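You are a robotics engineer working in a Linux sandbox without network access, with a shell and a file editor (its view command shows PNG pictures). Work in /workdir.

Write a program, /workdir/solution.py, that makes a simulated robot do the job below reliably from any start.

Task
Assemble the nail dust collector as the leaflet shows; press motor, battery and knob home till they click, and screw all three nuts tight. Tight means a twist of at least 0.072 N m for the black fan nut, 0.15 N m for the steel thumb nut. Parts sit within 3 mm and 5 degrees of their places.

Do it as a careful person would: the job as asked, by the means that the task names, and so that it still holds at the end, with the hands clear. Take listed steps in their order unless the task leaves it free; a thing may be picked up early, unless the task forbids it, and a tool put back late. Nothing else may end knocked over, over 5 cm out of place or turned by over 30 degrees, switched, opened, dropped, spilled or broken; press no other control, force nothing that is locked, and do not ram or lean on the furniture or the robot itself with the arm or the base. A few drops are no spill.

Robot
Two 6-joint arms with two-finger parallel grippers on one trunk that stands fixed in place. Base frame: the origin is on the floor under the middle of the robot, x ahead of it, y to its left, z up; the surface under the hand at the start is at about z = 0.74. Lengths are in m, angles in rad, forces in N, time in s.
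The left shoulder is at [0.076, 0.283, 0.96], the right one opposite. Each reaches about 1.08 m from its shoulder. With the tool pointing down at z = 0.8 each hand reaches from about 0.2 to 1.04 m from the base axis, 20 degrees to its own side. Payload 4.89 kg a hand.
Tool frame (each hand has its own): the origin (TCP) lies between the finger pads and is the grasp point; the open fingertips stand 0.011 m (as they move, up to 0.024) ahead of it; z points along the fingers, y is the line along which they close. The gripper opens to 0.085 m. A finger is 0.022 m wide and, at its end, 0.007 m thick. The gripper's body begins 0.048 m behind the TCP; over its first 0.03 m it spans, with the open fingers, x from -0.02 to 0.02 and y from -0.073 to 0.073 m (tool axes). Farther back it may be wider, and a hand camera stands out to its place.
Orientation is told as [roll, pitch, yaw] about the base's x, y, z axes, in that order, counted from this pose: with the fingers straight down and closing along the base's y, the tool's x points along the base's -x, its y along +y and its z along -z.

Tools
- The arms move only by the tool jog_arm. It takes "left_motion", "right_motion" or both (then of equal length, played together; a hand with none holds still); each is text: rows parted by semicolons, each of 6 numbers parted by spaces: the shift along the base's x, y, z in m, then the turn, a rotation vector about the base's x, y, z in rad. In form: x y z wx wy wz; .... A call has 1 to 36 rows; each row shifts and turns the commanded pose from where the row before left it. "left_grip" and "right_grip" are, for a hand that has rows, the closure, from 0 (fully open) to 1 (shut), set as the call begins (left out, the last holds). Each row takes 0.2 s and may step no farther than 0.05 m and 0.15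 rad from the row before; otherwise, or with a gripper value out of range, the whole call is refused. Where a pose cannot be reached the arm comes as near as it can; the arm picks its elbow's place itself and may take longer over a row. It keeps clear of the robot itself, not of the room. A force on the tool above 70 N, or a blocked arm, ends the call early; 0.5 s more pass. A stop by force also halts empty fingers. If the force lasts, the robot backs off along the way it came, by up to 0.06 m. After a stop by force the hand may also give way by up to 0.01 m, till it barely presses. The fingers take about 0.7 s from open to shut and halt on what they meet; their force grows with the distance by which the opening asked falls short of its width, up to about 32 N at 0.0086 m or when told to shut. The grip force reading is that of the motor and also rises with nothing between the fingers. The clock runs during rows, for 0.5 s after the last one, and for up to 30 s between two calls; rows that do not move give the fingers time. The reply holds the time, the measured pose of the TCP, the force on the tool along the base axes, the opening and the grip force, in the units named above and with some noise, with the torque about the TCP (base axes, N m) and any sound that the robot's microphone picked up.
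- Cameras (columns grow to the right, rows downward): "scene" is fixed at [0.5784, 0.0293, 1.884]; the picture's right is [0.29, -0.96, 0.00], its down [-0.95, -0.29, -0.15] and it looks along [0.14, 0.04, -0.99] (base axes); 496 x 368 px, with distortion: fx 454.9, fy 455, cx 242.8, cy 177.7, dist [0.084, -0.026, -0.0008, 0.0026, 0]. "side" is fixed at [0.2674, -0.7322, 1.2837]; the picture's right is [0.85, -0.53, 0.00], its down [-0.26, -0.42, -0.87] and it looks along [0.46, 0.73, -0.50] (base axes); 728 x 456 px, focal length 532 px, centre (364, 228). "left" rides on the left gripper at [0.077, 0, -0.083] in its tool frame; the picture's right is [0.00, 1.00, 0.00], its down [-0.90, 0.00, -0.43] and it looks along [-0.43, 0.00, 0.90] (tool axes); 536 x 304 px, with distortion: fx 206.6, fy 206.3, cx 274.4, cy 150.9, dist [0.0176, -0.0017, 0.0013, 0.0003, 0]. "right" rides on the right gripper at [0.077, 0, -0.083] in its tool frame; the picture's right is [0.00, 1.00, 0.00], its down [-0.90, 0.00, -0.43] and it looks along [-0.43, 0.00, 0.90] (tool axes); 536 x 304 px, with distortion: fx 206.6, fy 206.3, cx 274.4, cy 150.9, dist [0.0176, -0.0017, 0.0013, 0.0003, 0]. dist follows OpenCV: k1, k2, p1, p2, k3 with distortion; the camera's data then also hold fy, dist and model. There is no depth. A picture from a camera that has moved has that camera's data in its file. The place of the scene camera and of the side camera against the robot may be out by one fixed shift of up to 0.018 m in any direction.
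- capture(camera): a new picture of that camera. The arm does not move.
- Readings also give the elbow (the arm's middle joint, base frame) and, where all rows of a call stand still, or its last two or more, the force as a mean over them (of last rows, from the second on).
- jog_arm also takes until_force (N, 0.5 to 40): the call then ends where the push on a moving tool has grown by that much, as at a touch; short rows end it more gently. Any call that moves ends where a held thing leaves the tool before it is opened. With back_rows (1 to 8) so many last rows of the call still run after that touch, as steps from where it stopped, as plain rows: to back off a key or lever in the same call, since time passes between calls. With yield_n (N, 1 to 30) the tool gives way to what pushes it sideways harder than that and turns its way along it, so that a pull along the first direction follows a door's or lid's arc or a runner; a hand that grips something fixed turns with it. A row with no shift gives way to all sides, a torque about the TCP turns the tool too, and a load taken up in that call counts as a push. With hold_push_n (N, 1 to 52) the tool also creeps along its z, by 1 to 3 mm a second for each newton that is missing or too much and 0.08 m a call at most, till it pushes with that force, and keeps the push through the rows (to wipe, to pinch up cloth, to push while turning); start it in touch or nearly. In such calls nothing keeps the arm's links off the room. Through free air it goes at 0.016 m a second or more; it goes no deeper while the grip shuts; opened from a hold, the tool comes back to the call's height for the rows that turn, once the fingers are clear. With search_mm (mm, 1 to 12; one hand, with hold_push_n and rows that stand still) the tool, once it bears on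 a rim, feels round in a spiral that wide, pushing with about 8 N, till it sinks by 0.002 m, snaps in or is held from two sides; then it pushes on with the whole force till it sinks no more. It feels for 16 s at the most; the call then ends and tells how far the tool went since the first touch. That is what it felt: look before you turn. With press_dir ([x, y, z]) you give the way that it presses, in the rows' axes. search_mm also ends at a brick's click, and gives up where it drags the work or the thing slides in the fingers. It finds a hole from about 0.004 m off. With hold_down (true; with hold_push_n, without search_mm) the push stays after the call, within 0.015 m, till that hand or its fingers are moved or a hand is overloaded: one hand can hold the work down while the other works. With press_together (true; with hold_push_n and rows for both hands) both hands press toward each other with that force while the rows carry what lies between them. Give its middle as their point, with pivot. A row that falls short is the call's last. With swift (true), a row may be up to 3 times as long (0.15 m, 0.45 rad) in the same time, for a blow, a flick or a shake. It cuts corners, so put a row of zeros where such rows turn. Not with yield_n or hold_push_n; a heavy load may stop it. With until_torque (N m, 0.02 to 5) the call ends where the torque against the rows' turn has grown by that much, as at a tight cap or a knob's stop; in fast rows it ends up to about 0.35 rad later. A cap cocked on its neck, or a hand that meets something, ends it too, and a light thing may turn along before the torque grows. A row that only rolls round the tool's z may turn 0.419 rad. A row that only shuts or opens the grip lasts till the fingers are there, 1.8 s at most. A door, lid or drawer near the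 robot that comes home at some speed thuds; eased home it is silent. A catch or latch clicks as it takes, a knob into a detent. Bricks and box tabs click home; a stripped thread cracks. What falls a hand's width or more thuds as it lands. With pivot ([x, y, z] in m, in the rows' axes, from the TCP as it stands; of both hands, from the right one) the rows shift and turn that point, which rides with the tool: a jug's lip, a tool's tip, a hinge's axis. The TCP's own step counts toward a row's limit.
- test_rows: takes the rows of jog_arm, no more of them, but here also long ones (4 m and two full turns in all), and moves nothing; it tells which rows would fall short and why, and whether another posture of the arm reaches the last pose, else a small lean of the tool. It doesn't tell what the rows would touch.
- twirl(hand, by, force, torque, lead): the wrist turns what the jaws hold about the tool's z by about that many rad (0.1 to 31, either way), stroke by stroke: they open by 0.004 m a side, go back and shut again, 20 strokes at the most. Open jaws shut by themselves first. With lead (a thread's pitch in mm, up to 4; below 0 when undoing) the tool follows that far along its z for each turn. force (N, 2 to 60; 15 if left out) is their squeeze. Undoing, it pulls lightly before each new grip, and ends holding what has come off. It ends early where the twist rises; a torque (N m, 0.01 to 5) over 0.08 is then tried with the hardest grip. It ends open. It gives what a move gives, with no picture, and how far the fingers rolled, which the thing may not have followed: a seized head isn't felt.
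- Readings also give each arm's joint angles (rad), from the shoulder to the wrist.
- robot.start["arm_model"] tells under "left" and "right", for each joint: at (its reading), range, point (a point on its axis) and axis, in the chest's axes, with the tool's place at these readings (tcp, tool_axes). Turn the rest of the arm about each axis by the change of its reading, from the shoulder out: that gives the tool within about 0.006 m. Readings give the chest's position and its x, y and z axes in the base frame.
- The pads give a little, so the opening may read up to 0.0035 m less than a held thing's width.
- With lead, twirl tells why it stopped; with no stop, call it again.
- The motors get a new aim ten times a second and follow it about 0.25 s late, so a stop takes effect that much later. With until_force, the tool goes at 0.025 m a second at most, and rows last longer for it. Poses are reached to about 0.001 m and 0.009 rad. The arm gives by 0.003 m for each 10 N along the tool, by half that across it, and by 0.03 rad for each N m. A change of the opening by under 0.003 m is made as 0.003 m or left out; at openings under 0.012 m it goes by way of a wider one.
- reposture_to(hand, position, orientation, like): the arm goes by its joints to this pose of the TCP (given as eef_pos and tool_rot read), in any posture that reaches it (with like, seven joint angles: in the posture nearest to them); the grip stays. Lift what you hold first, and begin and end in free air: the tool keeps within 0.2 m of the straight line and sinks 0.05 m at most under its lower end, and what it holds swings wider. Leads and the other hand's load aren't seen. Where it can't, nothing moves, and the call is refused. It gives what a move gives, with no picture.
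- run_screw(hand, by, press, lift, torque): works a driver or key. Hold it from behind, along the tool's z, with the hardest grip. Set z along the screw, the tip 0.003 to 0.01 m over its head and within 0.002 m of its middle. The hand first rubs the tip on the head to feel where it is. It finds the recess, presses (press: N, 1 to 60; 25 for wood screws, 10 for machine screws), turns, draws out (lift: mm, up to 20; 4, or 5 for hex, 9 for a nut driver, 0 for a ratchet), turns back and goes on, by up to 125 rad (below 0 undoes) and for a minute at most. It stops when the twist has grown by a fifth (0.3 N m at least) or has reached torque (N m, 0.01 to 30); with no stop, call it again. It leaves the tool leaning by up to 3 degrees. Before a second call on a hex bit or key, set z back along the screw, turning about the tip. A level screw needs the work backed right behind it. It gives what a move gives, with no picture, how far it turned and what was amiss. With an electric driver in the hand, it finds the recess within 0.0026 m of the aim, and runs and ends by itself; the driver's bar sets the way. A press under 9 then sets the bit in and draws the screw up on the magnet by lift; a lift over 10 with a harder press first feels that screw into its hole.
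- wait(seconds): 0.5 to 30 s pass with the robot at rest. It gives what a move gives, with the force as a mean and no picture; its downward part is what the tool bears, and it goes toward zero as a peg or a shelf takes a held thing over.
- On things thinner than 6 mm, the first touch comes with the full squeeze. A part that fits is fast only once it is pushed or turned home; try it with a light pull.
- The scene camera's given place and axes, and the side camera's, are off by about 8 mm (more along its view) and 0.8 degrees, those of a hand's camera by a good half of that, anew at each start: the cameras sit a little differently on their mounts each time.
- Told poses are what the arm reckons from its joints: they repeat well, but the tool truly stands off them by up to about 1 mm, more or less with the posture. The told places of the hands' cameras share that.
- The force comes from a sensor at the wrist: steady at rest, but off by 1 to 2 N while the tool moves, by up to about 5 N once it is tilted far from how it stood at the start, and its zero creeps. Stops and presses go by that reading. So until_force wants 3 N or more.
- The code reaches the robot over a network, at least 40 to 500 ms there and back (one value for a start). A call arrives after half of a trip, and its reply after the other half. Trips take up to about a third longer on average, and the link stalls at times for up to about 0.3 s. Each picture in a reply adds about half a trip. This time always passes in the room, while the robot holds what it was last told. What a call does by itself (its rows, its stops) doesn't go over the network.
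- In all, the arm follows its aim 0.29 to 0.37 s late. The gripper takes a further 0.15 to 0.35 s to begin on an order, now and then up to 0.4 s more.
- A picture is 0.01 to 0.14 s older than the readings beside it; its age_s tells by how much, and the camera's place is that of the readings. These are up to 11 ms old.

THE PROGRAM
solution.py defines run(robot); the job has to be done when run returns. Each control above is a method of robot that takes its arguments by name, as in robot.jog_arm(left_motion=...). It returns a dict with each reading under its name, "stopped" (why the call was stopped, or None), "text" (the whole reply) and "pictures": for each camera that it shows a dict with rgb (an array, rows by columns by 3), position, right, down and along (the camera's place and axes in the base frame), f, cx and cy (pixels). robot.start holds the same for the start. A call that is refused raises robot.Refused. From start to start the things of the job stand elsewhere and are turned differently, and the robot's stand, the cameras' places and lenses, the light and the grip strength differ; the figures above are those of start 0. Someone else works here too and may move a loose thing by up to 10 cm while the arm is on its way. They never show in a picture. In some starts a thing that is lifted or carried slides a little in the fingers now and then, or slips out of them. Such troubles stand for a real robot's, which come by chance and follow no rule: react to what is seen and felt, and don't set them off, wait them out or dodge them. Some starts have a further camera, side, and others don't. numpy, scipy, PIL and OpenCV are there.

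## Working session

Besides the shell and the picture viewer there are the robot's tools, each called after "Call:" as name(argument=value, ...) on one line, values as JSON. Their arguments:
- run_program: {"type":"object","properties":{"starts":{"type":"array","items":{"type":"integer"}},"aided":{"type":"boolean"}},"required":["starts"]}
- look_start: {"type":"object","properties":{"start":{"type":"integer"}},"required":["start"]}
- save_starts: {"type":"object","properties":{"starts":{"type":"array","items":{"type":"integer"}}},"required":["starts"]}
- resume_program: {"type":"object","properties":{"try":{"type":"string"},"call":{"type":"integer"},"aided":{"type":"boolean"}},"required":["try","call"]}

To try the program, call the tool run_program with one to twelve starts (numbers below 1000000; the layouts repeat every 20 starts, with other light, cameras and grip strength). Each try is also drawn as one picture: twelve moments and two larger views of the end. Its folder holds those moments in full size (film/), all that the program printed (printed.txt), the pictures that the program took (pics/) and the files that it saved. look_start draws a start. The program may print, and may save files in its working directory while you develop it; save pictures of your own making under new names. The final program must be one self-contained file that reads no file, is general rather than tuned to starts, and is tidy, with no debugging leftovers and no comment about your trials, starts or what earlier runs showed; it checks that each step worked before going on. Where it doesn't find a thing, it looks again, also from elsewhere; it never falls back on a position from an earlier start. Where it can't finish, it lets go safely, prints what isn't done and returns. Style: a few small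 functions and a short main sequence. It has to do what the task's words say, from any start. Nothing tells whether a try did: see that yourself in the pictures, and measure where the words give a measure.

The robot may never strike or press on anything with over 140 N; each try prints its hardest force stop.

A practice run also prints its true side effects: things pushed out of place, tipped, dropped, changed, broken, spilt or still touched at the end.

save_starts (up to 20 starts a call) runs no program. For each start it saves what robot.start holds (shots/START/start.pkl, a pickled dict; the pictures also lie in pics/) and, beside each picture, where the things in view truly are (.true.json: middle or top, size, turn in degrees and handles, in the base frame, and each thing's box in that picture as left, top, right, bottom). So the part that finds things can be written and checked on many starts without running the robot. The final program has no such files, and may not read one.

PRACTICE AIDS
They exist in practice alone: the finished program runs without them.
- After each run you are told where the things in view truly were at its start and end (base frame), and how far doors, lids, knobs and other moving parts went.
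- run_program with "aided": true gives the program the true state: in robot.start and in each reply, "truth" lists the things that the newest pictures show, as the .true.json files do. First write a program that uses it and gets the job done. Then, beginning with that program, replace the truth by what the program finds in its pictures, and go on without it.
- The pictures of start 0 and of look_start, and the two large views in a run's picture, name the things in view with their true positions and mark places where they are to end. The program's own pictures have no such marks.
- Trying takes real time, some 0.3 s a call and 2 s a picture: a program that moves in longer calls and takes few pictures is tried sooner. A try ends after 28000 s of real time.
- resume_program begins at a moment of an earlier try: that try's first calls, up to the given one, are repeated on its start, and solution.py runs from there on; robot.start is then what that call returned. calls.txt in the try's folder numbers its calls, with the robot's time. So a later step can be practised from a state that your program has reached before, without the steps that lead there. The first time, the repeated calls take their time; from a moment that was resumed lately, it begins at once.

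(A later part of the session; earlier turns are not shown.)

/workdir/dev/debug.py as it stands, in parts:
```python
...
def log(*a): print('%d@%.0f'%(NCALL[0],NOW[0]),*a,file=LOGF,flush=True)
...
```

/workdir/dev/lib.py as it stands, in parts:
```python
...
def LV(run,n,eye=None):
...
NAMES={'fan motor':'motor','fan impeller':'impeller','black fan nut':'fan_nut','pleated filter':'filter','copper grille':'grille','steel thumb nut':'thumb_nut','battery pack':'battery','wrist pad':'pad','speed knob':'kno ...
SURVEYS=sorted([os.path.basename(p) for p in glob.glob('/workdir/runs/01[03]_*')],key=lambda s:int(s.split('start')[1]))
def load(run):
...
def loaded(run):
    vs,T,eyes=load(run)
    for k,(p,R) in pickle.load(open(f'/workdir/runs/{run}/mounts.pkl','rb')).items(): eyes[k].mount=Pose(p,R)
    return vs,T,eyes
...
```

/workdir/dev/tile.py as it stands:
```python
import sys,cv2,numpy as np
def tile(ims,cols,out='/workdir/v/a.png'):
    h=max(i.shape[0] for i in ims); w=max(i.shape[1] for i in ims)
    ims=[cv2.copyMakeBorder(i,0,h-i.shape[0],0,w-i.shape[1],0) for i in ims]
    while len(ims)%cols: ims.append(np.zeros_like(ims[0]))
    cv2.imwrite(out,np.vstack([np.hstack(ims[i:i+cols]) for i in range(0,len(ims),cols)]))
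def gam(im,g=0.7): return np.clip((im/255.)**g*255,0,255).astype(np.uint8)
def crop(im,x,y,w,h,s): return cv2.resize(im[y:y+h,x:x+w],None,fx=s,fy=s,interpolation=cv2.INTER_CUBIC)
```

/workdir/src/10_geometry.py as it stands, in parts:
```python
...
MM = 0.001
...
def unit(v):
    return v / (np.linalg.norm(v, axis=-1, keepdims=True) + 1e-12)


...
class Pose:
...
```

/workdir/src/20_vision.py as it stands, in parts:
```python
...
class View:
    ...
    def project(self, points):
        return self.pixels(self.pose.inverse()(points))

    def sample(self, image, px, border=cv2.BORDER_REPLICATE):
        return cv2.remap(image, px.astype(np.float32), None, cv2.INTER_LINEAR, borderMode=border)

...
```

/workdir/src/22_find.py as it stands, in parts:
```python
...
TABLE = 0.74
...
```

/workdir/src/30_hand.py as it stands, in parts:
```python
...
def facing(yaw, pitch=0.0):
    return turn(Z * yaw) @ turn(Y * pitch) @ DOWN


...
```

View /workdir/runs/014_start40/film.png

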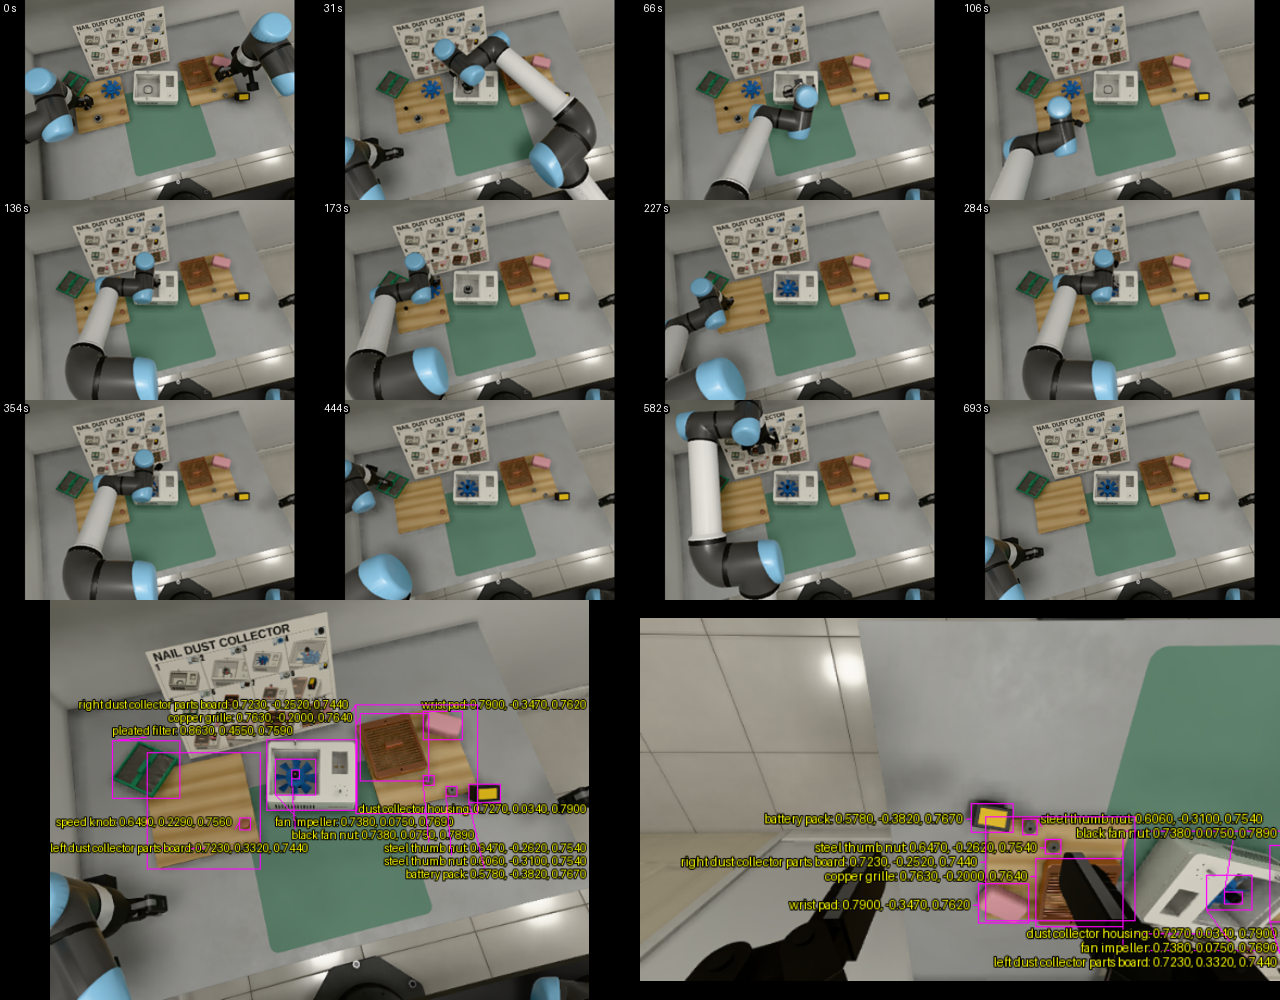

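```bash
cd /workdir && ls runs/014_start40 | head -20; ls runs/014_start40/film runs/014_start40/pics | head -30; grep -h "blocked" runs/014_start4[246]/log.txt | grep -v TROUBLE | cut -c1-200; ./py - <<'E'
import pickle,numpy as np
np.set_printoptions(suppress=True,precision=4)
s=pickle.load(open('shots/0/start.pkl','rb'))
for side in ('left','right'):
    m=s['arm_model'][side]
    for k,v in m.items(): print(side,k,np.array(v))
print(s.keys())
E
head -30 runs/014_start40/calls.txt | cut -c1-200
```

```text
calls.txt
film
film.png
log.txt
pics
printed.txt
solution.py
view000.pkl
view001.pkl
view002.pkl
view003.pkl
view004.pkl
view005.pkl
view006.pkl
view007.pkl
view008.pkl
view009.pkl
view010.pkl
view011.pkl
view012.pkl
runs/014_start40/film:
00_0s.png
01_31s.png
02_66s.png
03_106s.png
04_136s.png
05_173s.png
06_227s.png
07_284s.png
08_354s.png
09_444s.png
10_582s.png
11_693s.png

runs/014_start40/pics:
000_left.json
000_left.png
000_right.json
000_right.png
000_scene.json
000_scene.png
000_side.json
000_side.png
005_right.json
005_right.png
007_right.json
007_right.png
009_right.json
009_right.png
012_right.json
203@399     l {} [631.3 398.7 870.6] yaw -0.76 F [-0.1 -0.2  0.4] Tz 0.00 w 85.1 ff 0  stopped in row 15 (left hand): the arm was blocked (forearm on something outside); the commanded pose is now t
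238@462     l {} [632.3 400.1 872.1] yaw -0.73 F [ 0.1 -0.5  0.1] Tz 0.01 w 85.1 ff 0  stopped in row 15 (left hand): the arm was blocked (forearm on something outside); the commanded pose is now t
243@470     l {} [ 469.2  458.  1050.1] yaw -0.00 F [-0.6 -0.2 -0.4] Tz -0.02 w 85.1 ff 0  stopped in row 5 (left hand): the arm was blocked; the commanded pose is now the measured one
248@478     l {} [ 471.3  458.2 1049.6] yaw -0.00 F [-0.9 -0.8 -0.6] Tz -0.04 w 85.1 ff 0  stopped in row 5 (left hand): the arm was blocked; the commanded pose is now the measured one
253@486     l {} [ 471.   457.8 1050.2] yaw -0.00 F [ 0.1 -0.5  0.4] Tz -0.03 w 85.1 ff 0  stopped in row 5 (left hand): the arm was blocked; the commanded pose is now the measured one
260@495     l {} [ 483.6  456.5 1050.9] yaw -0.00 F [-0.5 -1.1 -0.6] Tz -0.03 w 85.1 ff 0  stopped in row 2 (left hand): the arm was blocked; the commanded pose is now the measured one
207@366     l {} [727.9 389.2 873.2] yaw -0.80 F [1.1 0.9 0.3] Tz -0.08 w 85.3 ff 0  stopped in row 15 (left hand): the arm was blocked (forearm on something outside); the commanded pose is now t
242@421     l {} [727.4 389.1 873. ] yaw -0.80 F [1.2 0.4 0.3] Tz -0.07 w 85.3 ff 0  stopped in row 15 (left hand): the arm was blocked (forearm on something outside); the commanded pose is now t
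277@476     l {} [730.1 403.3 875.1] yaw -0.72 F [1.1 0.4 0.2] Tz -0.06 w 85.3 ff 0  stopped in row 15 (left hand): the arm was blocked (forearm on something outside); the commanded pose is now t
312@534     l {} [726.6 389.2 873.2] yaw -0.80 F [1.2 0.5 0. ] Tz -0.06 w 85.3 ff 0  stopped in row 15 (left hand): the arm was blocked (forearm on something outside); the commanded pose is now t
347@590     l {} [728.5 389.4 873.6] yaw -0.78 F [1.  1.3 0.3] Tz -0.09 w 85.3 ff 0  stopped in row 15 (left hand): the arm was blocked (forearm on something outside); the commanded pose is now t
352@597     l {} [ 465.2  458.4 1050.2] yaw -0.00 F [-0.9  0.4  0.2] Tz -0.01 w 85.3 ff 0  stopped in row 5 (left hand): the arm was blocked; the commanded pose is now the measured one
228@488     l {} [700.4 407.8 874.9] yaw -0.65 F [-0.6 -0.9  0. ] Tz 0.03 w 85.1 ff 0  stopped in row 14 (left hand): the arm was blocked (forearm on something outside); the commanded pose is now t
263@560     l {} [697.2 393.8 872.8] yaw -0.74 F [-0.8  0.8  0.1] Tz 0.01 w 85.1 ff 0  stopped in row 15 (left hand): the arm was blocked (forearm on something outside); the commanded pose is now t
268@570     l {} [ 496.3  454.5 1050.9] yaw -0.00 F [-0.5  0.6  0.8] Tz 0.00 w 85.1 ff 0  stopped in row 6 (left hand): the arm was blocked; the commanded pose is now the measured one
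273@579     l {} [ 495.2  454.3 1050.7] yaw -0.00 F [-0.1  0.4  0.9] Tz 0.00 w 85.1 ff 0  stopped in row 6 (left hand): the arm was blocked (forearm on something outside); the commanded pose is now th
278@588     l {} [ 495.7  442.9 1050.1] yaw -0.00 F [-0.3  0.8  0.9] Tz 0.00 w 85.1 ff 0  stopped in row 6 (left hand): the arm was blocked; the commanded pose is now the measured one
283@598     l {} [ 501.1  444.1 1050.4] yaw -0.00 F [0.  0.4 0.9] Tz 0.00 w 85.1 ff 0  stopped in row 6 (left hand): the arm was blocked; the commanded pose is now the measured one
left at [-0.1166 -0.06    0.      1.8361  1.7762  1.571  -0.1164]
left range [[-2.9671  2.9671]
 [-1.6581  1.9548]
 [ 0.      0.    ]
 [ 0.0349  2.8623]
 [-1.1519  4.7648]
 [-2.9671  2.9671]
 [-3.0543  3.0543]]
left point [[0.06   0.42   0.    ]
 [0.076  0.2829 0.    ]
 [0.076  0.2829 0.    ]
 [0.0355 0.4101 0.4242]
 [0.4167 0.4547 0.3444]
 [0.4314 0.3286 0.3444]
 [0.5308 0.3402 0.2444]]
left axis [[ 0.      0.     -1.    ]
 [-0.1162  0.9932  0.    ]
 [ 0.      0.      0.    ]
 [-0.1162  0.9932  0.    ]
 [ 0.1162 -0.9932  0.    ]
 [ 0.9932  0.1162  0.0003]
 [-0.0003 -0.0001  1.    ]]
left slides [False False False False False False False]
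left tcp [0.5308 0.3402 0.1023]
left tool_axes [[-1.     -0.0002 -0.0003]
 [-0.0002  1.      0.0001]
 [ 0.0003  0.0001 -1.    ]]
right at [0.281  0.1562 0.     1.7132 1.8693 1.5703 0.2812]
right range [[-2.9671  2.9671]
 [-1.6581  1.9548]
 [ 0.      0.    ]
 [ 0.0349  2.8623]
 [-1.1519  4.7648]
 [-2.9671  2.9671]
 [-3.0543  3.0543]]
right point [[ 0.06   -0.42    0.    ]
 [ 0.0217 -0.2874  0.    ]
 [ 0.0217 -0.2874  0.    ]
 [ 0.1216 -0.3949  0.4198]
 [ 0.4816 -0.291   0.3045]
 [ 0.4463 -0.169   0.3045]
 [ 0.5424 -0.1412  0.2045]]
right axis [[ 0.      0.      1.    ]
 [-0.2773  0.9608  0.    ]
 [ 0.      0.      0.    ]
 [-0.2773  0.9608  0.    ]
 [ 0.2773 -0.9608  0.    ]
 [-0.9608 -0.2773  0.0001]
 [-0.0003  0.0004 -1.    ]]
right slides [False False False False False False False]
right tcp [ 0.5424 -0.1412  0.0624]
right tool_axes [[-1.      0.0002  0.0003]
 [ 0.0002  1.      0.0004]
 [-0.0003  0.0004 -1.    ]]
dict_keys(['stopped', 'text', 'time_s', 'left_eef_pos', 'left_tool_rot', 'left_wrist_force', 'left_wrist_torque', 'left_grip_width', 'left_finger_force', 'left_joint angles', 'left_elbow', 'right_eef_pos', 'right_tool_rot', 'right_wrist_force', 'right_wrist_torque', 'right_grip_width', 'right_finger_force', 'right_joint angles', 'right_elbow', 'chest position', 'chest axes', 'pictures', 'arm_model'])
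1 2.3 s jog_arm
2 4.3 s jog_arm
3 6.9 s jog_arm
4 7.2 s capture
5 9.3 s jog_arm
6 9.5 s capture
7 11.6 s jog_arm
8 11.8 s capture
9 17.8 s jog_arm
10 18.0 s capture
11 20.1 s jog_arm
12 20.3 s capture
13 23.7 s jog_arm
14 23.9 s capture
15 27.2 s jog_arm
16 27.4 s capture
17 30.9 s jog_arm
18 31.2 s capture
19 33.0 s jog_arm
20 34.1 s jog_arm
21 34.3 s capture
22 38.3 s jog_arm
23 38.5 s capture
24 40.6 s jog_arm
25 40.8 s capture
26 43.0 s jog_arm
27 43.1 s capture
28 45.6 s jog_arm
29 45.8 s capture
30 48.0 s jog_arm
```

View /workdir/start0/pics/000_side.png

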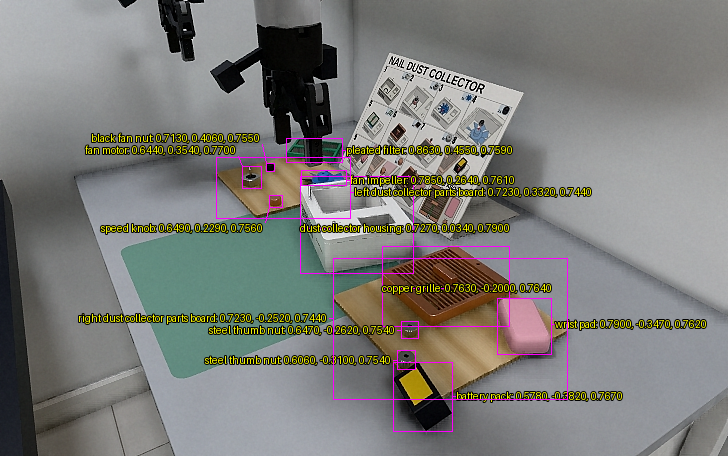

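```bash
cd /workdir && cat > /tmp/w.py <<'E'
from lib import *
import json
def links(pose,sign):
    S=np.array([.06,.42*sign,.96]); W=pose(-Z*.242); d=W-S
    a=math.atan2(d[1],d[0])+sign*math.asin(.134/np.hypot(*d[:2]))
    u=np.array([math.cos(a),math.sin(a),0]); v=np.cross(Z,u)
    w=unit(np.cross(pose.R[:,2],v)); P4=W-.1*w; F=P4+sign*.127*v
    return W,P4,F,np.linalg.norm(F-S)
for name,ty,p,yaw,pitch in [(40,.04,[830,455.4,871.9],-.54,None),(40,.04,[830.6,468.5,874.3],-.5,None),(42,-.01,[631.3,398.7,870.6],-.76,None),(42,-.01,[469.2,458,1050],0,.0),(42,-.01,[483.6,456.5,1050],0,.0),(44,-.01,[727.9,389.2,873.2],-.8,None),(44,-.01,[730.1,403.3,875.1],-.72,None),(44,-.01,[465.2,458.4,1050],0,0),(46,-.01,[700.4,407.8,874.9],-.65,None),(46,-.01,[496.3,454.5,1050],0,0),(46,-.01,[501.1,444.1,1050],0,0)]:
    pose=Pose(np.array(p)*MM,facing(yaw,-.25 if pitch is None else .15))
    W,P4,F,r=links(pose,1); print(name,F*1e3,'rel',round(F[1]-ty,3),'r %.3f'%r)
for s in range(20):
    T={}
    for f in glob.glob(f'shots/{s}/pics/*.true.json'):
        d=json.load(open(f)); d=d if isinstance(d,list) else d.get('things',d)
        for t in d: T.setdefault(t['name'],[]).append(t)
    out=[]
    for k in T:
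        if 'dust collector parts board' in k or 'leaflet' in k or 'housing' in k: out.append(k[:4]+str(np.array(T[k][0]['centre'][:2])*1e3)+' %.0f'%T[k][0]['yaw'])
    my=max((t['centre'][1],k,t['centre'][0]) for k in T if k in NAMES and 'board' not in k for t in T[k])
    print(s,sorted(out),my)
E
./py /tmp/w.py
```

```text
40 [ 649.   581.2 1089.2] rel 0.541 r 0.624
40 [ 647.1  590.3 1091.2] rel 0.55 r 0.625
42 [ 456.1  532.7 1092.6] rel 0.543 r 0.433
42 [ 365.5  537.9 1303.1] rel 0.548 r 0.474
42 [ 381.2  538.5 1303.2] rel 0.549 r 0.485
44 [ 560.2  532.6 1094.8] rel 0.543 r 0.530
44 [ 557.5  541.  1095.3] rel 0.551 r 0.530
44 [ 361.2  537.6 1303.1] rel 0.548 r 0.471
46 [ 523.8  540.3 1094.1] rel 0.55 r 0.498
46 [ 395.1  538.5 1303.3] rel 0.549 r 0.494
46 [ 402.   531.5 1303.4] rel 0.542 r 0.497
0 ['dust[727.  34.] -105', 'left[723. 332.] -90', 'righ[ 723. -252.] -90'] (0.455, 'pleated filter', 0.863)
1 ['dust[771.  29.] -104', 'left[773. 332.] -90', 'righ[ 773. -252.] -90'] (0.443, 'fan motor', 0.713)
2 ['dust[606. -29.] -92', 'dust[863. -10.] -90', 'left[623. 282.] -90', 'righ[ 623. -302.] -90'] (0.385, 'pleated filter', 0.668)
3 ['dust[660.  77.] -84', 'left[673. 382.] -90', 'righ[ 673. -202.] -90'] (0.517, 'speed knob', 0.601)
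4 ['dust[599.  -5.] -89', 'dust[876. -25.] -90', 'left[623. 282.] -90', 'righ[ 623. -302.] -90'] (0.375, 'fan motor', 0.54)
5 ['dust[672.  56.] -91', 'left[673. 332.] -90', 'righ[ 673. -252.] -90'] (0.447, 'pleated filter', 0.773)
6 ['dust[648. -26.] -92', 'left[660. 277.] -89', 'righ[ 673. -302.] -90'] (0.401, 'speed knob', 0.573)
7 ['dust[631.   0.] -81', 'left[616. 277.] -90', 'righ[ 623. -302.] -90'] (0.423, 'fan motor', 0.542)
8 ['dust[625. -12.] -87', 'dust[872. -99.] -90', 'left[616. 279.] -89', 'righ[ 606. -295.] -89'] (0.361, 'pleated filter', 0.682)
9 ['dust[707. -27.] -87', 'left[723. 282.] -90', 'righ[ 723. -302.] -90'] (0.422, 'pleated filter', 0.827)
10 ['dust[629. -18.] -93', 'left[623. 282.] -90', 'righ[ 623. -302.] -90'] (0.396, 'black fan nut', 0.623)
11 ['dust[600. -30.] -88', 'left[622. 283.] -90', 'righ[ 617. -296.] -89'] (0.404, 'pleated filter', 0.684)
12 ['dust[670.  33.] -84', 'dust[935.  50.] -90', 'left[673. 332.] -90', 'righ[ 673. -252.] -90'] (0.447, 'fan motor', 0.598)
13 ['dust[670. -21.] -95', 'dust[918.  18.] -91', 'left[664. 284.] -92', 'righ[ 673. -302.] -90'] (0.414, 'fan motor', 0.59)
14 ['dust[653.  54.] -89', 'left[660. 327.] -95', 'righ[ 673. -252.] -90'] (0.459, 'fan motor', 0.595)
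15 ['dust[671.   6.] -78', 'left[673. 282.] -90', 'righ[ 673. -302.] -90'] (0.434, 'black fan nut', 0.648)
16 ['dust[634. -26.] -95', 'dust[868.  44.] -89', 'left[618. 285.] -92', 'righ[ 623. -302.] -90'] (0.397, 'fan motor', 0.539)
17 ['dust[861.  29.] -81', 'left[873. 332.] -90', 'righ[ 873. -252.] -90'] (0.459, 'speed knob', 0.831)
18 ['dust[636. -17.] -102', 'dust[871.  36.] -90', 'left[623. 282.] -90', 'righ[ 623. -302.] -90'] (0.392, 'fan motor', 0.539)
19 ['dust[669. -13.] -91', 'dust[878.  35.] -89', 'left[616. 261.] -92', 'righ[ 623. -302.] -90'] (0.378, 'black fan nut', 0.588)
```

```bash
cd /workdir && cat dev/tile.py; cat > /tmp/w2.py <<'E'
from lib import *
ims=[]
for run in ['014_start40','014_start42','014_start44','014_start46']:
    for n in (21,23):
        v=LV(run,n); im=v.rgb[:,:,::-1].copy()
        ims.append(im); print(run,n,v.tool.p)
cv2.imwrite('v/a.png',np.vstack([np.hstack(ims[i:i+2]) for i in range(0,8,2)]))
E
./py /tmp/w2.py
```

```text
import sys,cv2,numpy as np
def tile(ims,cols,out='/workdir/v/a.png'):
    h=max(i.shape[0] for i in ims); w=max(i.shape[1] for i in ims)
    ims=[cv2.copyMakeBorder(i,0,h-i.shape[0],0,w-i.shape[1],0) for i in ims]
    while len(ims)%cols: ims.append(np.zeros_like(ims[0]))
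    cv2.imwrite(out,np.vstack([np.hstack(ims[i:i+cols]) for i in range(0,len(ims),cols)]))
def gam(im,g=0.7): return np.clip((im/255.)**g*255,0,255).astype(np.uint8)
def crop(im,x,y,w,h,s): return cv2.resize(im[y:y+h,x:x+w],None,fx=s,fy=s,interpolation=cv2.INTER_CUBIC)
014_start40 21 [0.5 0.4 1. ]
014_start40 23 [0.8 0.4 1. ]
014_start42 21 [0.4 0.4 1. ]
014_start42 23 [0.7 0.4 1. ]
014_start44 21 [0.3 0.4 1. ]
014_start44 23 [0.7 0.4 1.1]
014_start46 21 [0.4 0.4 1. ]
014_start46 23 [0.8 0.4 1. ]
```

View /workdir/v/a.png

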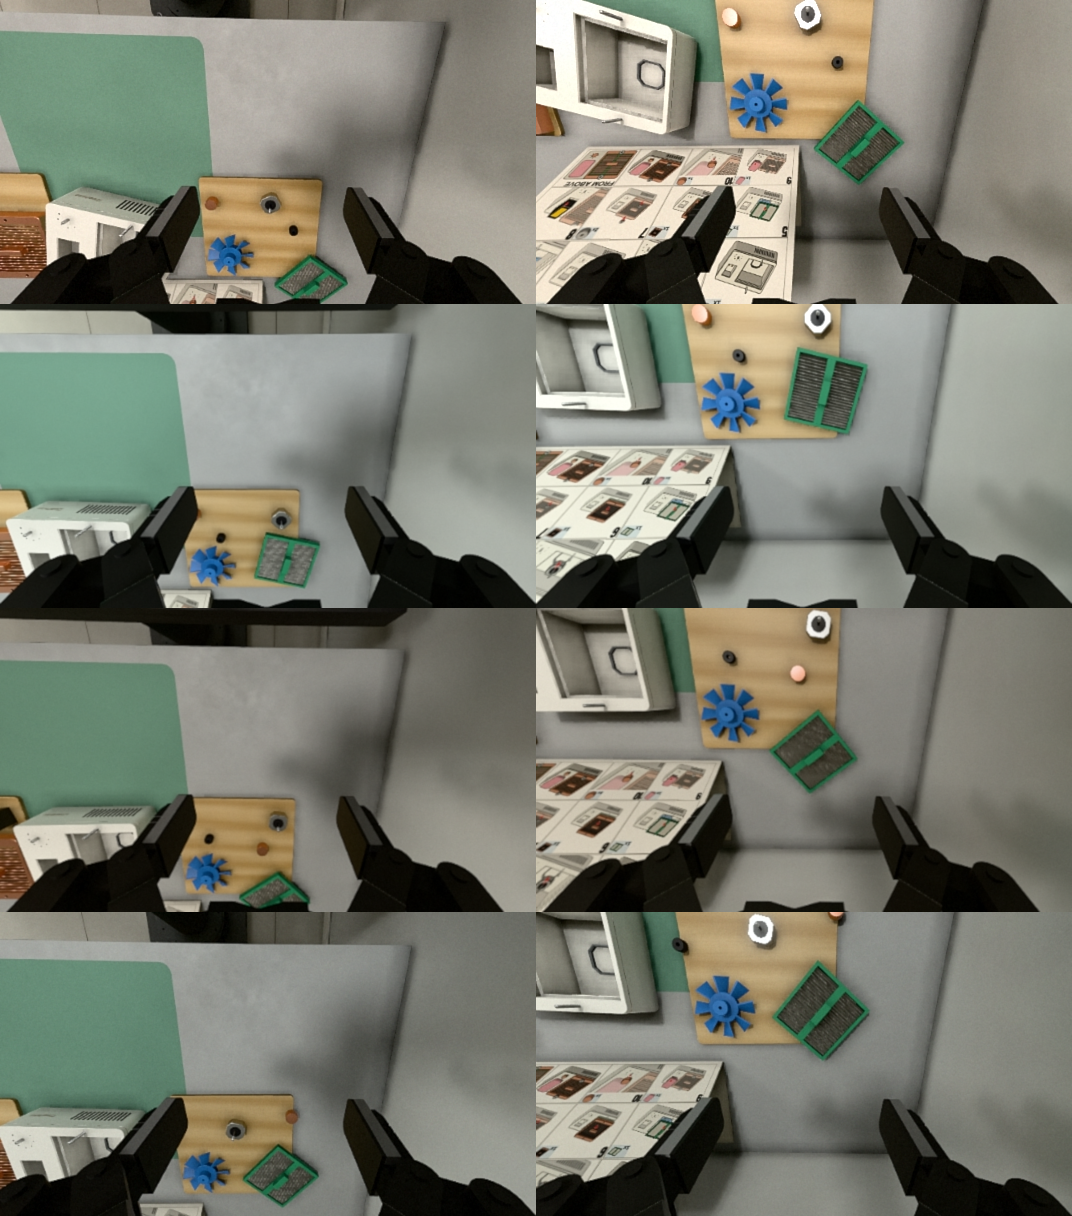

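```bash
cd /workdir && for s in 42 44 46; do echo "== $s"; sed '/install =========== filter/q' runs/014_start$s/log.txt | grep -v "^      " | sed 's/stopped in row \([0-9]*\) (left hand)/r\1/; s/the force on the tool changed.*/touch/; s/the torque grew.*/torque/; s/np.float64//g; s/cpu[0-9]*//' | cut -c1-170 | grep -v "calibrate\|find_housing\|draw_near\|refit_housing\|take_stock"; done
```

```text
== 42
61@97 install =========== motor
67@119 inspect -> left motor [553.8 372.7 748.1] y44.1 t0.0 s0.68 v29 
67@119 best_grasp -> [553.8 372.7 778.8] head 0.77 tilt 0.00 w38 o54 room {'board': (10.8), 'filter': (10.3)} v29 
72@128     l {'until_force': 6} [553.8 372.8 779.6] yaw 0.78 F [-0.1 -0.5  0.7] Tz 0.00 w 54.3 ff 0  
75@133 take -> w 38.1 held [ -0.4   0.  -31.3] y0.0 t0.0 v30 
79@141 check_load v31 was 0.47 slid 0.54 dz 0.8 free 0.58 d [-0.4 -0.   1.9] t0.6
82@147     l {'until_force': 5} [607.6  12.8 780.1] yaw -0.04 F [ 0.2 -0.7  0.5] Tz -0.01 w 38.1 ff 32  r10: touch
82@147 bring_in -> goal [607.9  12.4 778.3] off [-0.3  0.4  1.8] v31 
83@150     l {'hold_push_n': 30} [607.5  13.1 777.6] yaw -0.04 F [-7.3  4.  28. ] Tz 0.02 w 38.1 ff 33 HEARD snap 
89@161 in_place -> [ 0.2  0.  -0.9] y-0.3 t0.7 m0.65 v33 
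89@161 install =========== impeller
95@172 inspect -> left impeller [684.5 213.6 747.7] y0.5 t0.0 s0.71 v36 
95@172 best_grasp -> [684.5 213.6 785.4] head 0.01 tilt 0.00 w26 o42 room {} v36 
100@181     l {'until_force': 6} [685.  213.7 784.8] yaw 0.01 F [-0.3 -0.3  0.3] Tz 0.01 w 41.7 ff 0  
103@187 take -> w 25.5 held [ -0.3   0.  -37.4] y0.0 t0.0 v37 
107@193 check_load v38 was 0.42 slid 0.44 dz 0.4 free 0.46 d [-0.4 -0.   0.5] t0.7
110@202     l {'until_force': 5} [607.7  12.5 793. ] yaw -0.04 F [-0.5  0.4  5.1] Tz 0.00 w 25.5 ff 33  
110@202 bring_in -> goal [607.7  12.6 793.9] off [ 0.  -0.1 -0.9] v38 
116@213 in_place -> [ 0.4  0.1 -0.7] y44.9 t0.6 m0.57 v40 
116@213 install =========== fan_nut
122@225 inspect -> left fan_nut [605.7 238.7 748. ] y-2.6 t0.0 s0.76 v43 
122@225 best_grasp -> [605.7 238.7 774.9] head -0.05 tilt 0.00 w20 o36 room {'board': (4.1)} v43 
127@234     l {'until_force': 6} [605.6 238.3 774.9] yaw -0.04 F [-0.1 -0.4  0.6] Tz 0.01 w 35.6 ff 0  
130@240 take -> w 19.6 held [ -0.1   0.  -26.7] y0.0 t0.0 v44 
134@249 check_load v45 was 0.32 slid 0.34 dz -0.3 free 0.54 d [-0.2  0.3 -2. ] t5.7
137@255     l {'until_force': 5} [607.5  12.7 813.9] yaw 2.35 F [-0.7  0.2  1.4] Tz 0.00 w 19.6 ff 33 HEARD pop r11: touch
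137@255 bring_in -> goal [607.3  12.8 809.2] off [ 0.2 -0.1  4.7] v45 
138@258     l {'hold_push_n': 4} [607.5  12.7 813.8] yaw 2.35 F [-0.7  0.2  3.2] Tz 0.00 w 19.6 ff 33  
139@261     l {'until_torque': 0.08} [607.1  12.6 813.3] yaw -2.35 F [-1.   0.   3.6] Tz 0.02 w 19.6 ff 33  
140@263     l {} [607.   12.5 812.2] yaw -2.35 F [ 0.  -0.1 -0.1] Tz 0.01 w 27.7 ff 0 HEARD snap 
145@274     l {'until_torque': 0.08} [607.2  12.5 810.1] yaw -2.35 F [-0.6  0.3 -0.1] Tz 0.02 w 19.6 ff 32  
151@289     l {'until_torque': 0.08} [607.2  12.6 810.4] yaw -2.35 F [-3.   1.3  0.4] Tz 0.02 w 19.6 ff 32  
157@303     l {'until_torque': 0.08} [607.4  12.7 810.8] yaw -2.35 F [-3.   1.   0.8] Tz 0.01 w 19.6 ff 32  
163@316     l {'until_torque': 0.08} [608.2  13.2 809.9] yaw -2.35 F [0.2 2.5 0.1] Tz 0.02 w 19.6 ff 33  
169@330     l {'until_torque': 0.08} [607.4  12.8 811.4] yaw -2.35 F [-0.1 -0.8  0.2] Tz 0.01 w 19.6 ff 33  
175@343     l {'until_torque': 0.08} [607.4  12.9 810.5] yaw -2.34 F [ 0.8 -0.3 -0.2] Tz 0.00 w 19.6 ff 33  
181@357     l {'until_torque': 0.08} [607.8  13.1 810.5] yaw -2.34 F [ 0.1 -1.2 -0.2] Tz 0.03 w 19.6 ff 34  
187@368     l {'until_torque': 0.08} [607.3  12.8 810.7] yaw 2.07 F [-0.7 -0.2  0.6] Tz -0.09 w 19.6 ff 33  r3: torque
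194@379 tighten -> True zero -0.020 [11, 12, 11] v45 
200@390 in_place -> [-1.5  0.2 -1.6] y1.5 t8.0 m0.59 v47 
200@390 install =========== filter
== 44
61@86 install =========== motor
67@106 inspect -> left motor [540.3 375.4 748.1] y82.3 t0.0 s0.60 v29 
67@106 best_grasp -> [540.3 375.4 778.8] head -0.13 tilt 0.00 w38 o54 room {'board': (10.8)} v29 
72@114     l {'until_force': 6} [540.1 375.6 778.7] yaw -0.14 F [ 0.  -0.2  0.2] Tz -0.01 w 54.2 ff 0  
75@119 take -> w 38.1 held [ -0.3   0.  -29.9] y90.0 t0.0 v30 
79@126 check_load v31 was 0.38 slid 0.52 dz 1.3 free 0.56 d [-0.1 -0.2  1.9] t1.1
82@131     l {'until_force': 5} [598.3  37.1 780. ] yaw 0.02 F [ 0.2 -0.2 -0.5] Tz 0.00 w 38.1 ff 39  r9: touch
83@137     l {'hold_push_n': 12, 'search_mm': 4} [596.5  36.5 779.6] yaw 0.02 F [0.6 0.7 1.2] Tz -0.01 w 38.1 ff 39  r10: it sank and bears again, or is held from two sid
83@137 bring_in -> goal [598.6  37.4 776.9] off [-2.1 -0.9  2.7] v31 
84@140     l {'hold_push_n': 30} [596.5  36.6 777.5] yaw 0.02 F [-7.1  4.5 28.6] Tz 0.01 w 38.1 ff 39 HEARD snap 
90@150 in_place -> [-0.2  0.4  1.7] y0.1 t1.4 m0.69 v33 
90@150 install =========== impeller
96@160 inspect -> left impeller [685.6 214.4 747.9] y45.7 t0.0 s0.70 v36 
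96@160 best_grasp -> [685.6 214.4 785.7] head 0.01 tilt 0.00 w26 o42 room {} v36 
101@168     l {'until_force': 6} [685.8 213.9 785.4] yaw 0.01 F [-0.1  0.3  0.6] Tz 0.00 w 41.8 ff 0  
104@172 take -> w 25.7 held [ -0.3   0.  -37.5] y45.0 t0.0 v37 
108@178 check_load v38 was 0.43 slid 0.46 dz 0.7 free 0.48 d [-0.5 -0.   1. ] t0.5
111@187     l {'until_force': 5} [597.1  36.8 793.8] yaw 0.03 F [-0.4 -0.2  0.9] Tz 0.00 w 25.7 ff 40  r25: touch
111@187 bring_in -> goal [597.3  36.7 794. ] off [-0.2  0.1 -0.2] v38 
117@196 in_place -> [-0.2 -0.2  0.1] y0.3 t1.0 m0.55 v40 
117@196 install =========== fan_nut
123@206 inspect -> left fan_nut [589.7 222.4 748. ] y175.4 t0.0 s0.71 v43 
123@206 best_grasp -> [589.7 222.4 774.9] head -0.08 tilt 0.00 w20 o36 room {'board': (4.2)} v43 
128@214     l {'until_force': 6} [589.  222.7 774.8] yaw -0.07 F [-0.2  0.3  0.3] Tz 0.00 w 36.3 ff 0  
131@219 take -> w 20.1 held [  0.6   0.  -26.4] y-180.0 t0.0 v44 
135@227 check_load v45 was 0.24 slid 0.37 dz 1.0 free 0.46 d [-0.1  0.7 -0.9] t3.9
138@233     l {'until_force': 5} [597.2  36.4 813.8] yaw 2.35 F [0.  0.1 1. ] Tz -0.01 w 20.1 ff 40  r9: touch
138@233 bring_in -> goal [597.7  36.3 808.9] off [-0.5  0.1  4.9] v45 
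139@235     l {'hold_push_n': 4} [597.3  36.4 813.7] yaw 2.35 F [-3.  -0.5  3.2] Tz -0.02 w 20.1 ff 40  
140@239     l {'until_torque': 0.08} [597.6  36.4 812.8] yaw -2.35 F [-0.6  0.6  2.7] Tz 0.00 w 20.1 ff 40 HEARD pop 
141@240     l {} [597.4  36.5 811.8] yaw -2.35 F [-0.3  0.2  0.3] Tz 0.00 w 28.5 ff 0 HEARD snap 
146@251     l {'until_torque': 0.08} [597.4  36.6 809.5] yaw -2.35 F [-0.3 -0.2  0. ] Tz 0.00 w 20.1 ff 40  
152@264     l {'until_torque': 0.08} [597.4  36.3 810.2] yaw -2.35 F [ 0.7 -0.7  0. ] Tz 0.00 w 20.1 ff 39  
158@276     l {'until_torque': 0.08} [596.2  36.  810.9] yaw -2.35 F [ 0.7 -2.6 -0.3] Tz 0.00 w 20.1 ff 40  
164@289     l {'until_torque': 0.08} [596.5  36.3 810.3] yaw -2.35 F [ 0.2 -0.9 -0.3] Tz -0.01 w 20.1 ff 39  
170@302     l {'until_torque': 0.08} [596.6  36.3 811. ] yaw -2.35 F [-0.5  0.6  0.3] Tz 0.00 w 20.1 ff 40  
176@314     l {'until_torque': 0.08} [596.4  36.2 810.7] yaw -2.35 F [ 0.1 -0.7  0.4] Tz -0.02 w 20.1 ff 40  
182@326     l {'until_torque': 0.08} [596.8  36.3 810.3] yaw -2.35 F [-2.2 -1.1  1.1] Tz 0.02 w 20.1 ff 40  
188@336     l {'until_torque': 0.08} [596.8  36.7 811.6] yaw 2.21 F [ 0.4 -0.1  0.1] Tz -0.08 w 20.1 ff 39  r2: torque
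198@348 tighten -> True zero -0.020 [5, 6, 7, 10, 12, 14] v45 
204@357 in_place -> [-1.2  2.3 -2. ] y1.4 t13.4 m0.52 v47 
204@357 install =========== filter
== 46
61@110 install =========== motor
67@133 inspect -> left motor [604.3 283.4 748.1] y77.3 t0.0 s0.68 v29 
67@133 best_grasp -> [604.3 283.4 778.8] head -0.22 tilt 0.00 w38 o54 room {'board': (10.7)} v29 
72@142     l {'until_force': 6} [603.9 283.2 778.9] yaw -0.22 F [0.9 0.7 0.8] Tz 0.01 w 54.3 ff 0  
75@148 take -> w 38.0 held [ -0.1   0.  -30.6] y90.0 t0.0 v30 
79@156 check_load v31 was 0.58 slid 0.58 dz -0.2 free 0.62 d [-0.8  0.1  1.7] t0.5
82@162     l {'until_force': 5} [649.6  16.  780.6] yaw -0.02 F [-0.4  1.   1.3] Tz 0.02 w 38.0 ff 42  r9: touch
83@171     l {'hold_push_n': 12, 'search_mm': 4} [647.4  16.6 779.6] yaw -0.02 F [1.4 0.6 2.7] Tz 0.00 w 38.0 ff 41  r10: it sank and bears again, or is held from two sid
83@171 bring_in -> goal [649.5  15.6 777.6] off [-2.1  1.   2. ] v31 
84@174     l {'hold_push_n': 30} [648.1  16.6 778.3] yaw -0.02 F [-6.7  4.6 29.2] Tz 0.01 w 38.0 ff 42 HEARD snap 
90@186 in_place -> [-0.1  0.2  1. ] y0.2 t1.0 m0.76 v33 
90@186 install =========== impeller
96@199 inspect -> left impeller [723.4 209.5 747.8] y46.6 t0.0 s0.72 v36 
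96@199 best_grasp -> [723.4 209.5 785.6] head 0.03 tilt 0.00 w26 o42 room {} v36 
99@204 TROUBLE the impeller is not where it was
118@242 inspect -> left impeller [671.8 254.2 748.1] y1.0 t0.0 s0.73 v45 
118@242 best_grasp -> [671.8 254.2 785.9] head 0.02 tilt 0.00 w26 o42 room {} v45 
123@252     l {'until_force': 6} [671.4 253.8 785.8] yaw 0.02 F [0.4 0.  0.8] Tz 0.02 w 42.4 ff 0  
126@258 take -> w 25.6 held [  0.4   0.  -37.6] y0.0 t0.0 v46 
130@266 check_load v47 was 0.38 slid 0.44 dz -0.3 free 0.46 d [-0.6  0.1  0.3] t0.3
133@276     l {'until_force': 5} [647.8  16.7 793.9] yaw -0.02 F [-0.1  0.6  0.7] Tz 0.02 w 25.6 ff 42  r25: touch
133@276 bring_in -> goal [648.   16.2 794.1] off [-0.2  0.5 -0.2] v47 
139@287 in_place -> [ 0.  -0.2  0.4] y44.8 t1.0 m0.58 v49 
139@287 install =========== fan_nut
145@300 inspect -> left fan_nut [626.3 148.4 748. ] y0.2 t0.0 s0.76 v52 
145@300 best_grasp -> [626.3 148.4 774.8] head 0.79 tilt 0.00 w20 o36 room {'housing': (9.3), 'board': (4.0)} v52 
150@310     l {'until_force': 6} [625.8 148.4 774.7] yaw 0.79 F [-0.2  0.8  1.7] Tz 0.02 w 35.5 ff 0  
153@316 take -> w 19.9 held [  0.3   0.  -26.8] y-45.0 t0.0 v53 
157@325 check_load v54 was 0.36 slid 0.38 dz 0.0 free 0.43 d [-0.5  0.1 -0.6] t4.7
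160@331     l {'until_force': 5} [647.8  16.1 814.1] yaw 2.35 F [0.6 0.1 0.3] Tz 0.01 w 19.9 ff 42  r9: touch
160@331 bring_in -> goal [648.4  16.1 809.3] off [-0.6  0.   4.8] v54 
161@334     l {'hold_push_n': 4} [647.8  16.1 814.1] yaw 2.35 F [-0.1  0.3  3.1] Tz 0.01 w 19.9 ff 42  
162@338     l {'until_torque': 0.08} [648.3  16.1 813.2] yaw -2.35 F [0.  0.8 3.4] Tz 0.02 w 19.9 ff 42 HEARD pop 
163@340     l {} [648.2  16.4 812.3] yaw -2.35 F [0.9 0.8 0.9] Tz 0.00 w 28.3 ff 0 HEARD snap 
168@353     l {'until_torque': 0.08} [648.   16.4 809.6] yaw -2.35 F [1.2 0.  0.4] Tz 0.02 w 19.9 ff 42  
174@367     l {'until_torque': 0.08} [647.9  16.1 810.9] yaw -2.35 F [-0.5  0.7  0.9] Tz 0.01 w 19.9 ff 42  
180@382     l {'until_torque': 0.08} [647.2  16.3 810.6] yaw -2.35 F [-1.4 -1.1  1. ] Tz 0.01 w 19.9 ff 42 HEARD pop 
181@384     l {} [647.1  16.3 810.6] yaw -2.35 F [0.4 0.1 0.6] Tz 0.00 w 28.3 ff 0 HEARD snap 
186@397     l {'until_torque': 0.08} [647.4  17.  810.3] yaw -2.35 F [-1.5  3.1  0.8] Tz 0.01 w 19.6 ff 42  
192@412     l {'until_torque': 0.08} [647.4  16.7 810.6] yaw -2.35 F [-1.2  3.4  1.4] Tz 0.02 w 19.6 ff 41  
198@427     l {'until_torque': 0.08} [647.8  17.2 810.1] yaw -2.35 F [0.1 4.7 1. ] Tz 0.02 w 19.6 ff 42  
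204@442     l {'until_torque': 0.08} [648.1  17.4 810.6] yaw -2.35 F [1.8 3.8 0.9] Tz 0.04 w 19.6 ff 41  
210@454     l {'until_torque': 0.08} [647.6  16.7 811.7] yaw 1.99 F [0.2 0.1 0.7] Tz -0.04 w 19.6 ff 41  r3: torque
219@467 tighten -> True zero 0.010 [9, 9, 12, 13, 17] v54 
225@479 in_place -> [-0.5  0.2 -0.5] y2.4 t0.5 m0.61 v56 
225@479 install =========== filter
```

```bash
cd /workdir && cat > /tmp/w3.py <<'E'
from lib import *
def wall_profile(views,x):
    ys=np.arange(0.4,0.85,0.002); grid=np.stack(np.meshgrid(np.arange(x-0.25,x+0.25,0.005),ys,[TABLE]),-1)[:,:,0]
    dips=[]
    for v in views:
        px=v.project(grid.reshape(-1,3)).reshape(len(ys),-1,2)
        light=np.log(v.sample(v.image,px).mean(2)); ok=v.sample(v.free,px,cv2.BORDER_CONSTANT)>0
        dips.append(np.where(ok[12:]&ok[:-12],np.minimum(light[12:],light[:-12])-light[6:-6],0).clip(-.03,.03))
    d=np.hstack(dips).mean(1); return ys[6:-6],d
for run in SURVEYS:
    vs,T,eyes=loaded(run)
    L=[v for v in vs if v.side=='left' and v.tag not in ('cal',) and v.tool.p[2]>1.0]
    x=T['housing'][0]['centre'][0]
    mid=np.mean([t['centre'][1] for t in T['board']])
    out=[]
    for v in L[:7]:
        ys,d=wall_profile([v],x-.1); i=d.argmax(); rest=d[abs(ys-ys[i])>.02].max()
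        out.append('(%.2f,%.2f) %.3f %.0f/%.0f'%(*v.tool.p[:2],ys[i]-mid,d[i]*1e3,rest*1e3))
    print(run,'%.3f'%mid,*out)
E
OMP_NUM_THREADS=1 ./py /tmp/w3.py; grep -rh -i "twirl" runs/00[5-9]*/printed.txt runs/01[12]*/printed.txt | cut -c1-260 | head -30
```

```text
010_start20 0.040 (0.42,0.36) 0.604 14/1 (0.60,0.40) 0.604 22/10 (0.80,0.36) 0.602 17/6 (0.80,0.12) 0.594 0/0 (0.60,0.08) 0.598 4/0 (0.42,0.12) 0.600 12/0
010_start21 0.040 (0.42,0.36) 0.606 12/0 (0.60,0.40) 0.602 20/4 (0.80,0.36) 0.602 19/4 (0.80,0.12) 0.600 1/0 (0.60,0.08) 0.600 6/0 (0.42,0.12) 0.600 12/0
010_start22 -0.010 (0.42,0.36) 0.602 19/-2 (0.60,0.40) 0.602 20/0 (0.80,0.36) 0.600 9/0 (0.80,0.12) 0.600 0/0 (0.60,0.08) 0.600 6/0 (0.42,0.12) 0.600 20/0
010_start23 0.090 (0.42,0.36) 0.604 20/-2 (0.60,0.40) 0.600 23/2 (0.80,0.36) 0.602 12/1 (0.80,0.12) 0.324 0/0 (0.60,0.08) 0.554 0/0 (0.42,0.12) 0.598 6/0
010_start24 -0.010 (0.42,0.36) 0.602 20/2 (0.60,0.40) 0.602 20/10 (0.80,0.36) 0.602 9/4 (0.80,0.12) 0.430 4/1 (0.60,0.08) 0.600 4/2 (0.42,0.12) 0.602 19/0
010_start25 0.040 (0.42,0.36) 0.604 17/-1 (0.60,0.40) 0.602 22/3 (0.80,0.36) 0.602 13/2 (0.80,0.12) 0.556 0/0 (0.60,0.08) 0.588 0/0 (0.42,0.12) 0.602 10/0
010_start26 -0.012 (0.42,0.36) 0.607 17/-2 (0.60,0.40) 0.605 20/0 (0.80,0.36) 0.603 11/-0 (0.80,0.12) 0.603 1/1 (0.60,0.08) 0.603 7/0 (0.42,0.12) 0.605 19/0
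010_start27 -0.012 (0.42,0.36) 0.608 17/-2 (0.60,0.40) 0.604 20/3 (0.80,0.36) 0.604 10/1 (0.80,0.12) 0.428 1/0 (0.60,0.08) 0.428 3/3 (0.42,0.12) 0.604 17/0
010_start28 -0.008 (0.42,0.36) 0.603 18/-1 (0.60,0.40) 0.601 20/7 (0.80,0.36) 0.599 10/-0 (0.80,0.12) 0.599 3/0 (0.60,0.08) 0.599 8/4 (0.42,0.12) 0.601 22/0
010_start29 -0.010 (0.42,0.36) 0.606 14/2 (0.60,0.40) 0.602 20/10 (0.80,0.36) 0.602 15/10 (0.80,0.12) 0.434 13/7 (0.60,0.08) 0.602 12/0 (0.42,0.12) 0.604 21/0
013_start30 -0.010 (0.42,0.36) 0.604 18/-2 (0.60,0.40) 0.602 20/3 (0.80,0.36) 0.602 11/0 (0.80,0.12) 0.600 1/0 (0.60,0.08) 0.602 6/0 (0.42,0.12) 0.602 20/0
013_start31 -0.007 (0.42,0.36) 0.601 20/-1 (0.60,0.40) 0.599 20/2 (0.80,0.36) 0.599 9/0 (0.80,0.12) 0.591 0/0 (0.60,0.08) 0.597 4/0 (0.42,0.12) 0.597 20/0
013_start32 0.040 (0.42,0.36) 0.604 17/-1 (0.60,0.40) 0.604 22/1 (0.80,0.36) 0.600 13/7 (0.80,0.12) 0.568 0/0 (0.60,0.08) 0.594 0/0 (0.42,0.12) 0.600 11/0
013_start33 -0.009 (0.42,0.36) 0.601 15/5 (0.60,0.40) 0.603 20/3 (0.80,0.36) 0.603 13/3 (0.80,0.12) 0.601 3/0 (0.60,0.08) 0.601 9/0 (0.42,0.12) 0.601 20/0
013_start34 0.038 (0.42,0.36) 0.605 18/-1 (0.60,0.40) 0.607 22/4 (0.80,0.36) 0.603 12/1 (0.80,0.12) 0.565 0/0 (0.60,0.08) 0.597 0/0 (0.42,0.12) 0.605 11/0
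013_start35 -0.010 (0.42,0.36) 0.602 16/1 (0.60,0.40) 0.602 20/5 (0.80,0.36) 0.602 13/3 (0.80,0.12) 0.598 1/0 (0.60,0.08) 0.598 6/0 (0.42,0.12) 0.600 18/0
013_start36 -0.009 (0.42,0.36) 0.603 18/-1 (0.60,0.40) 0.601 20/3 (0.80,0.36) 0.601 11/1 (0.80,0.12) 0.463 8/2 (0.60,0.08) 0.599 7/1 (0.42,0.12) 0.599 21/0
013_start37 0.040 (0.42,0.36) 0.602 6/-0 (0.60,0.40) 0.606 15/-0 (0.80,0.36) 0.602 23/1 (0.80,0.12) 0.602 5/0 (0.60,0.08) 0.600 5/0 (0.42,0.12) 0.600 11/0
013_start38 -0.010 (0.42,0.36) 0.606 18/-1 (0.60,0.40) 0.604 20/5 (0.80,0.36) 0.602 11/2 (0.80,0.12) 0.602 2/0 (0.60,0.08) 0.602 7/0 (0.42,0.12) 0.604 21/0
013_start39 -0.020 (0.42,0.36) 0.613 16/-0 (0.60,0.40) 0.611 20/-1 (0.80,0.36) 0.611 13/0 (0.80,0.12) 0.609 1/0 (0.60,0.08) 0.609 6/0 (0.42,0.12) 0.611 18/0
  twirl {'by': 31, 'lead': 0.8, 'torque': 0.1} 202.0 [630.8  25.  811.9] F [-0.3  0.5 -0.1] T [-9. -5.  1.] w 29.6 | fingers rolled: 18.675 / strokes: 7
  twirl {'by': 31, 'lead': 0.8, 'torque': 0.1} 262.7 [630.4  24.9 810.2] F [0.6 0.5 0.3] T [-11.   7.   1.] w 29.6 | fingers rolled: 15.882 / strokes: 6
  twirl {'by': 31, 'lead': 0.8, 'torque': 0.2} 481.8 [703.7  21.8 857.8] F [ 0.5 -0.2  0.5] T [5. 7. 0.] w 35.7 | fingers rolled: 17.977 / strokes: 7
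  twirl {'by': 31, 'lead': 0.8, 'torque': 0.2} 542.4 [703.6  21.5 856.4] F [ 0.3 -0.6  0.4] T [11.  5.  0.] w 35.7 | fingers rolled: 15.708 / strokes: 6
  twirl {'by': 31, 'lead': 0.8, 'torque': 0.2} 647.4 [557.   27.9 858.1] F [ 0.8 -0.4  0.4] T [ 6. 12.  0.] w 35.7 | fingers rolled: 17.802 / strokes: 7
  twirl {'by': 31, 'lead': 0.8, 'torque': 0.1} 197.4 [607.9  13.3 811.7] F [-0.5 -0.2  0. ] T [4. 2. 5.] w 19.5 | heard: pop / fingers rolled: 13.352 / strokes: 6 / stopped: it has come off its thread and is still held
  twirl {'by': 31, 'lead': 0.8, 'torque': 0.1} 262.8 [607.7  13.8 809.5] F [-0.3 -0.4  0.1] T [ 4. -6. -1.] w 29.7 | heard: snap / fingers rolled: 17.977 / strokes: 7
  twirl {'by': 31, 'lead': 0.8, 'torque': 0.2} 491.3 [680.3  11.1 859.4] F [ 0.  -0.4 -0.1] T [ 5. -2.  1.] w 35.3 | fingers rolled: 17.977 / strokes: 7
  twirl {'by': 31, 'lead': 0.8, 'torque': 0.2} 554.9 [680.3  11.1 857.6] F [ 0.1 -0.7  0. ] T [ 9. -1.  1.] w 35.3 | fingers rolled: 15.708 / strokes: 6
  twirl {'by': 31, 'lead': 0.8, 'torque': 0.2} 669.8 [533.5  16.4 860.5] F [-0.4 -0.6  0. ] T [ 9. -8.  1.] w 35.6 | fingers rolled: 17.802 / strokes: 7
  twirl {'by': 6, 'lead': 0.8, 'torque': 0.2} 306.7 [703.6  20.9 860.7] F [0.4 0.2 0.6] T [-1.  6.  0.] w 36.0 | fingers rolled: 6.004 / strokes: 3
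  twirl {'by': 3, 'force': 60, 'torque': 0.3} 297.8 [557.4  25.9 854.5] F [0.4 0.1 0.1] T [-1.  4.  0.] w 36.0 | fingers rolled: 3.002 / strokes: 3
  twirl {'by': 3, 'force': 60, 'torque': 0.16} 310.7 [557.4  25.9 854.5] F [0.4 0.2 0. ] T [-1.  5.  0.] w 35.7 | fingers rolled: 0.0 / strokes: 2 / stopped: the twist at the wrist rose to the torque asked for
```

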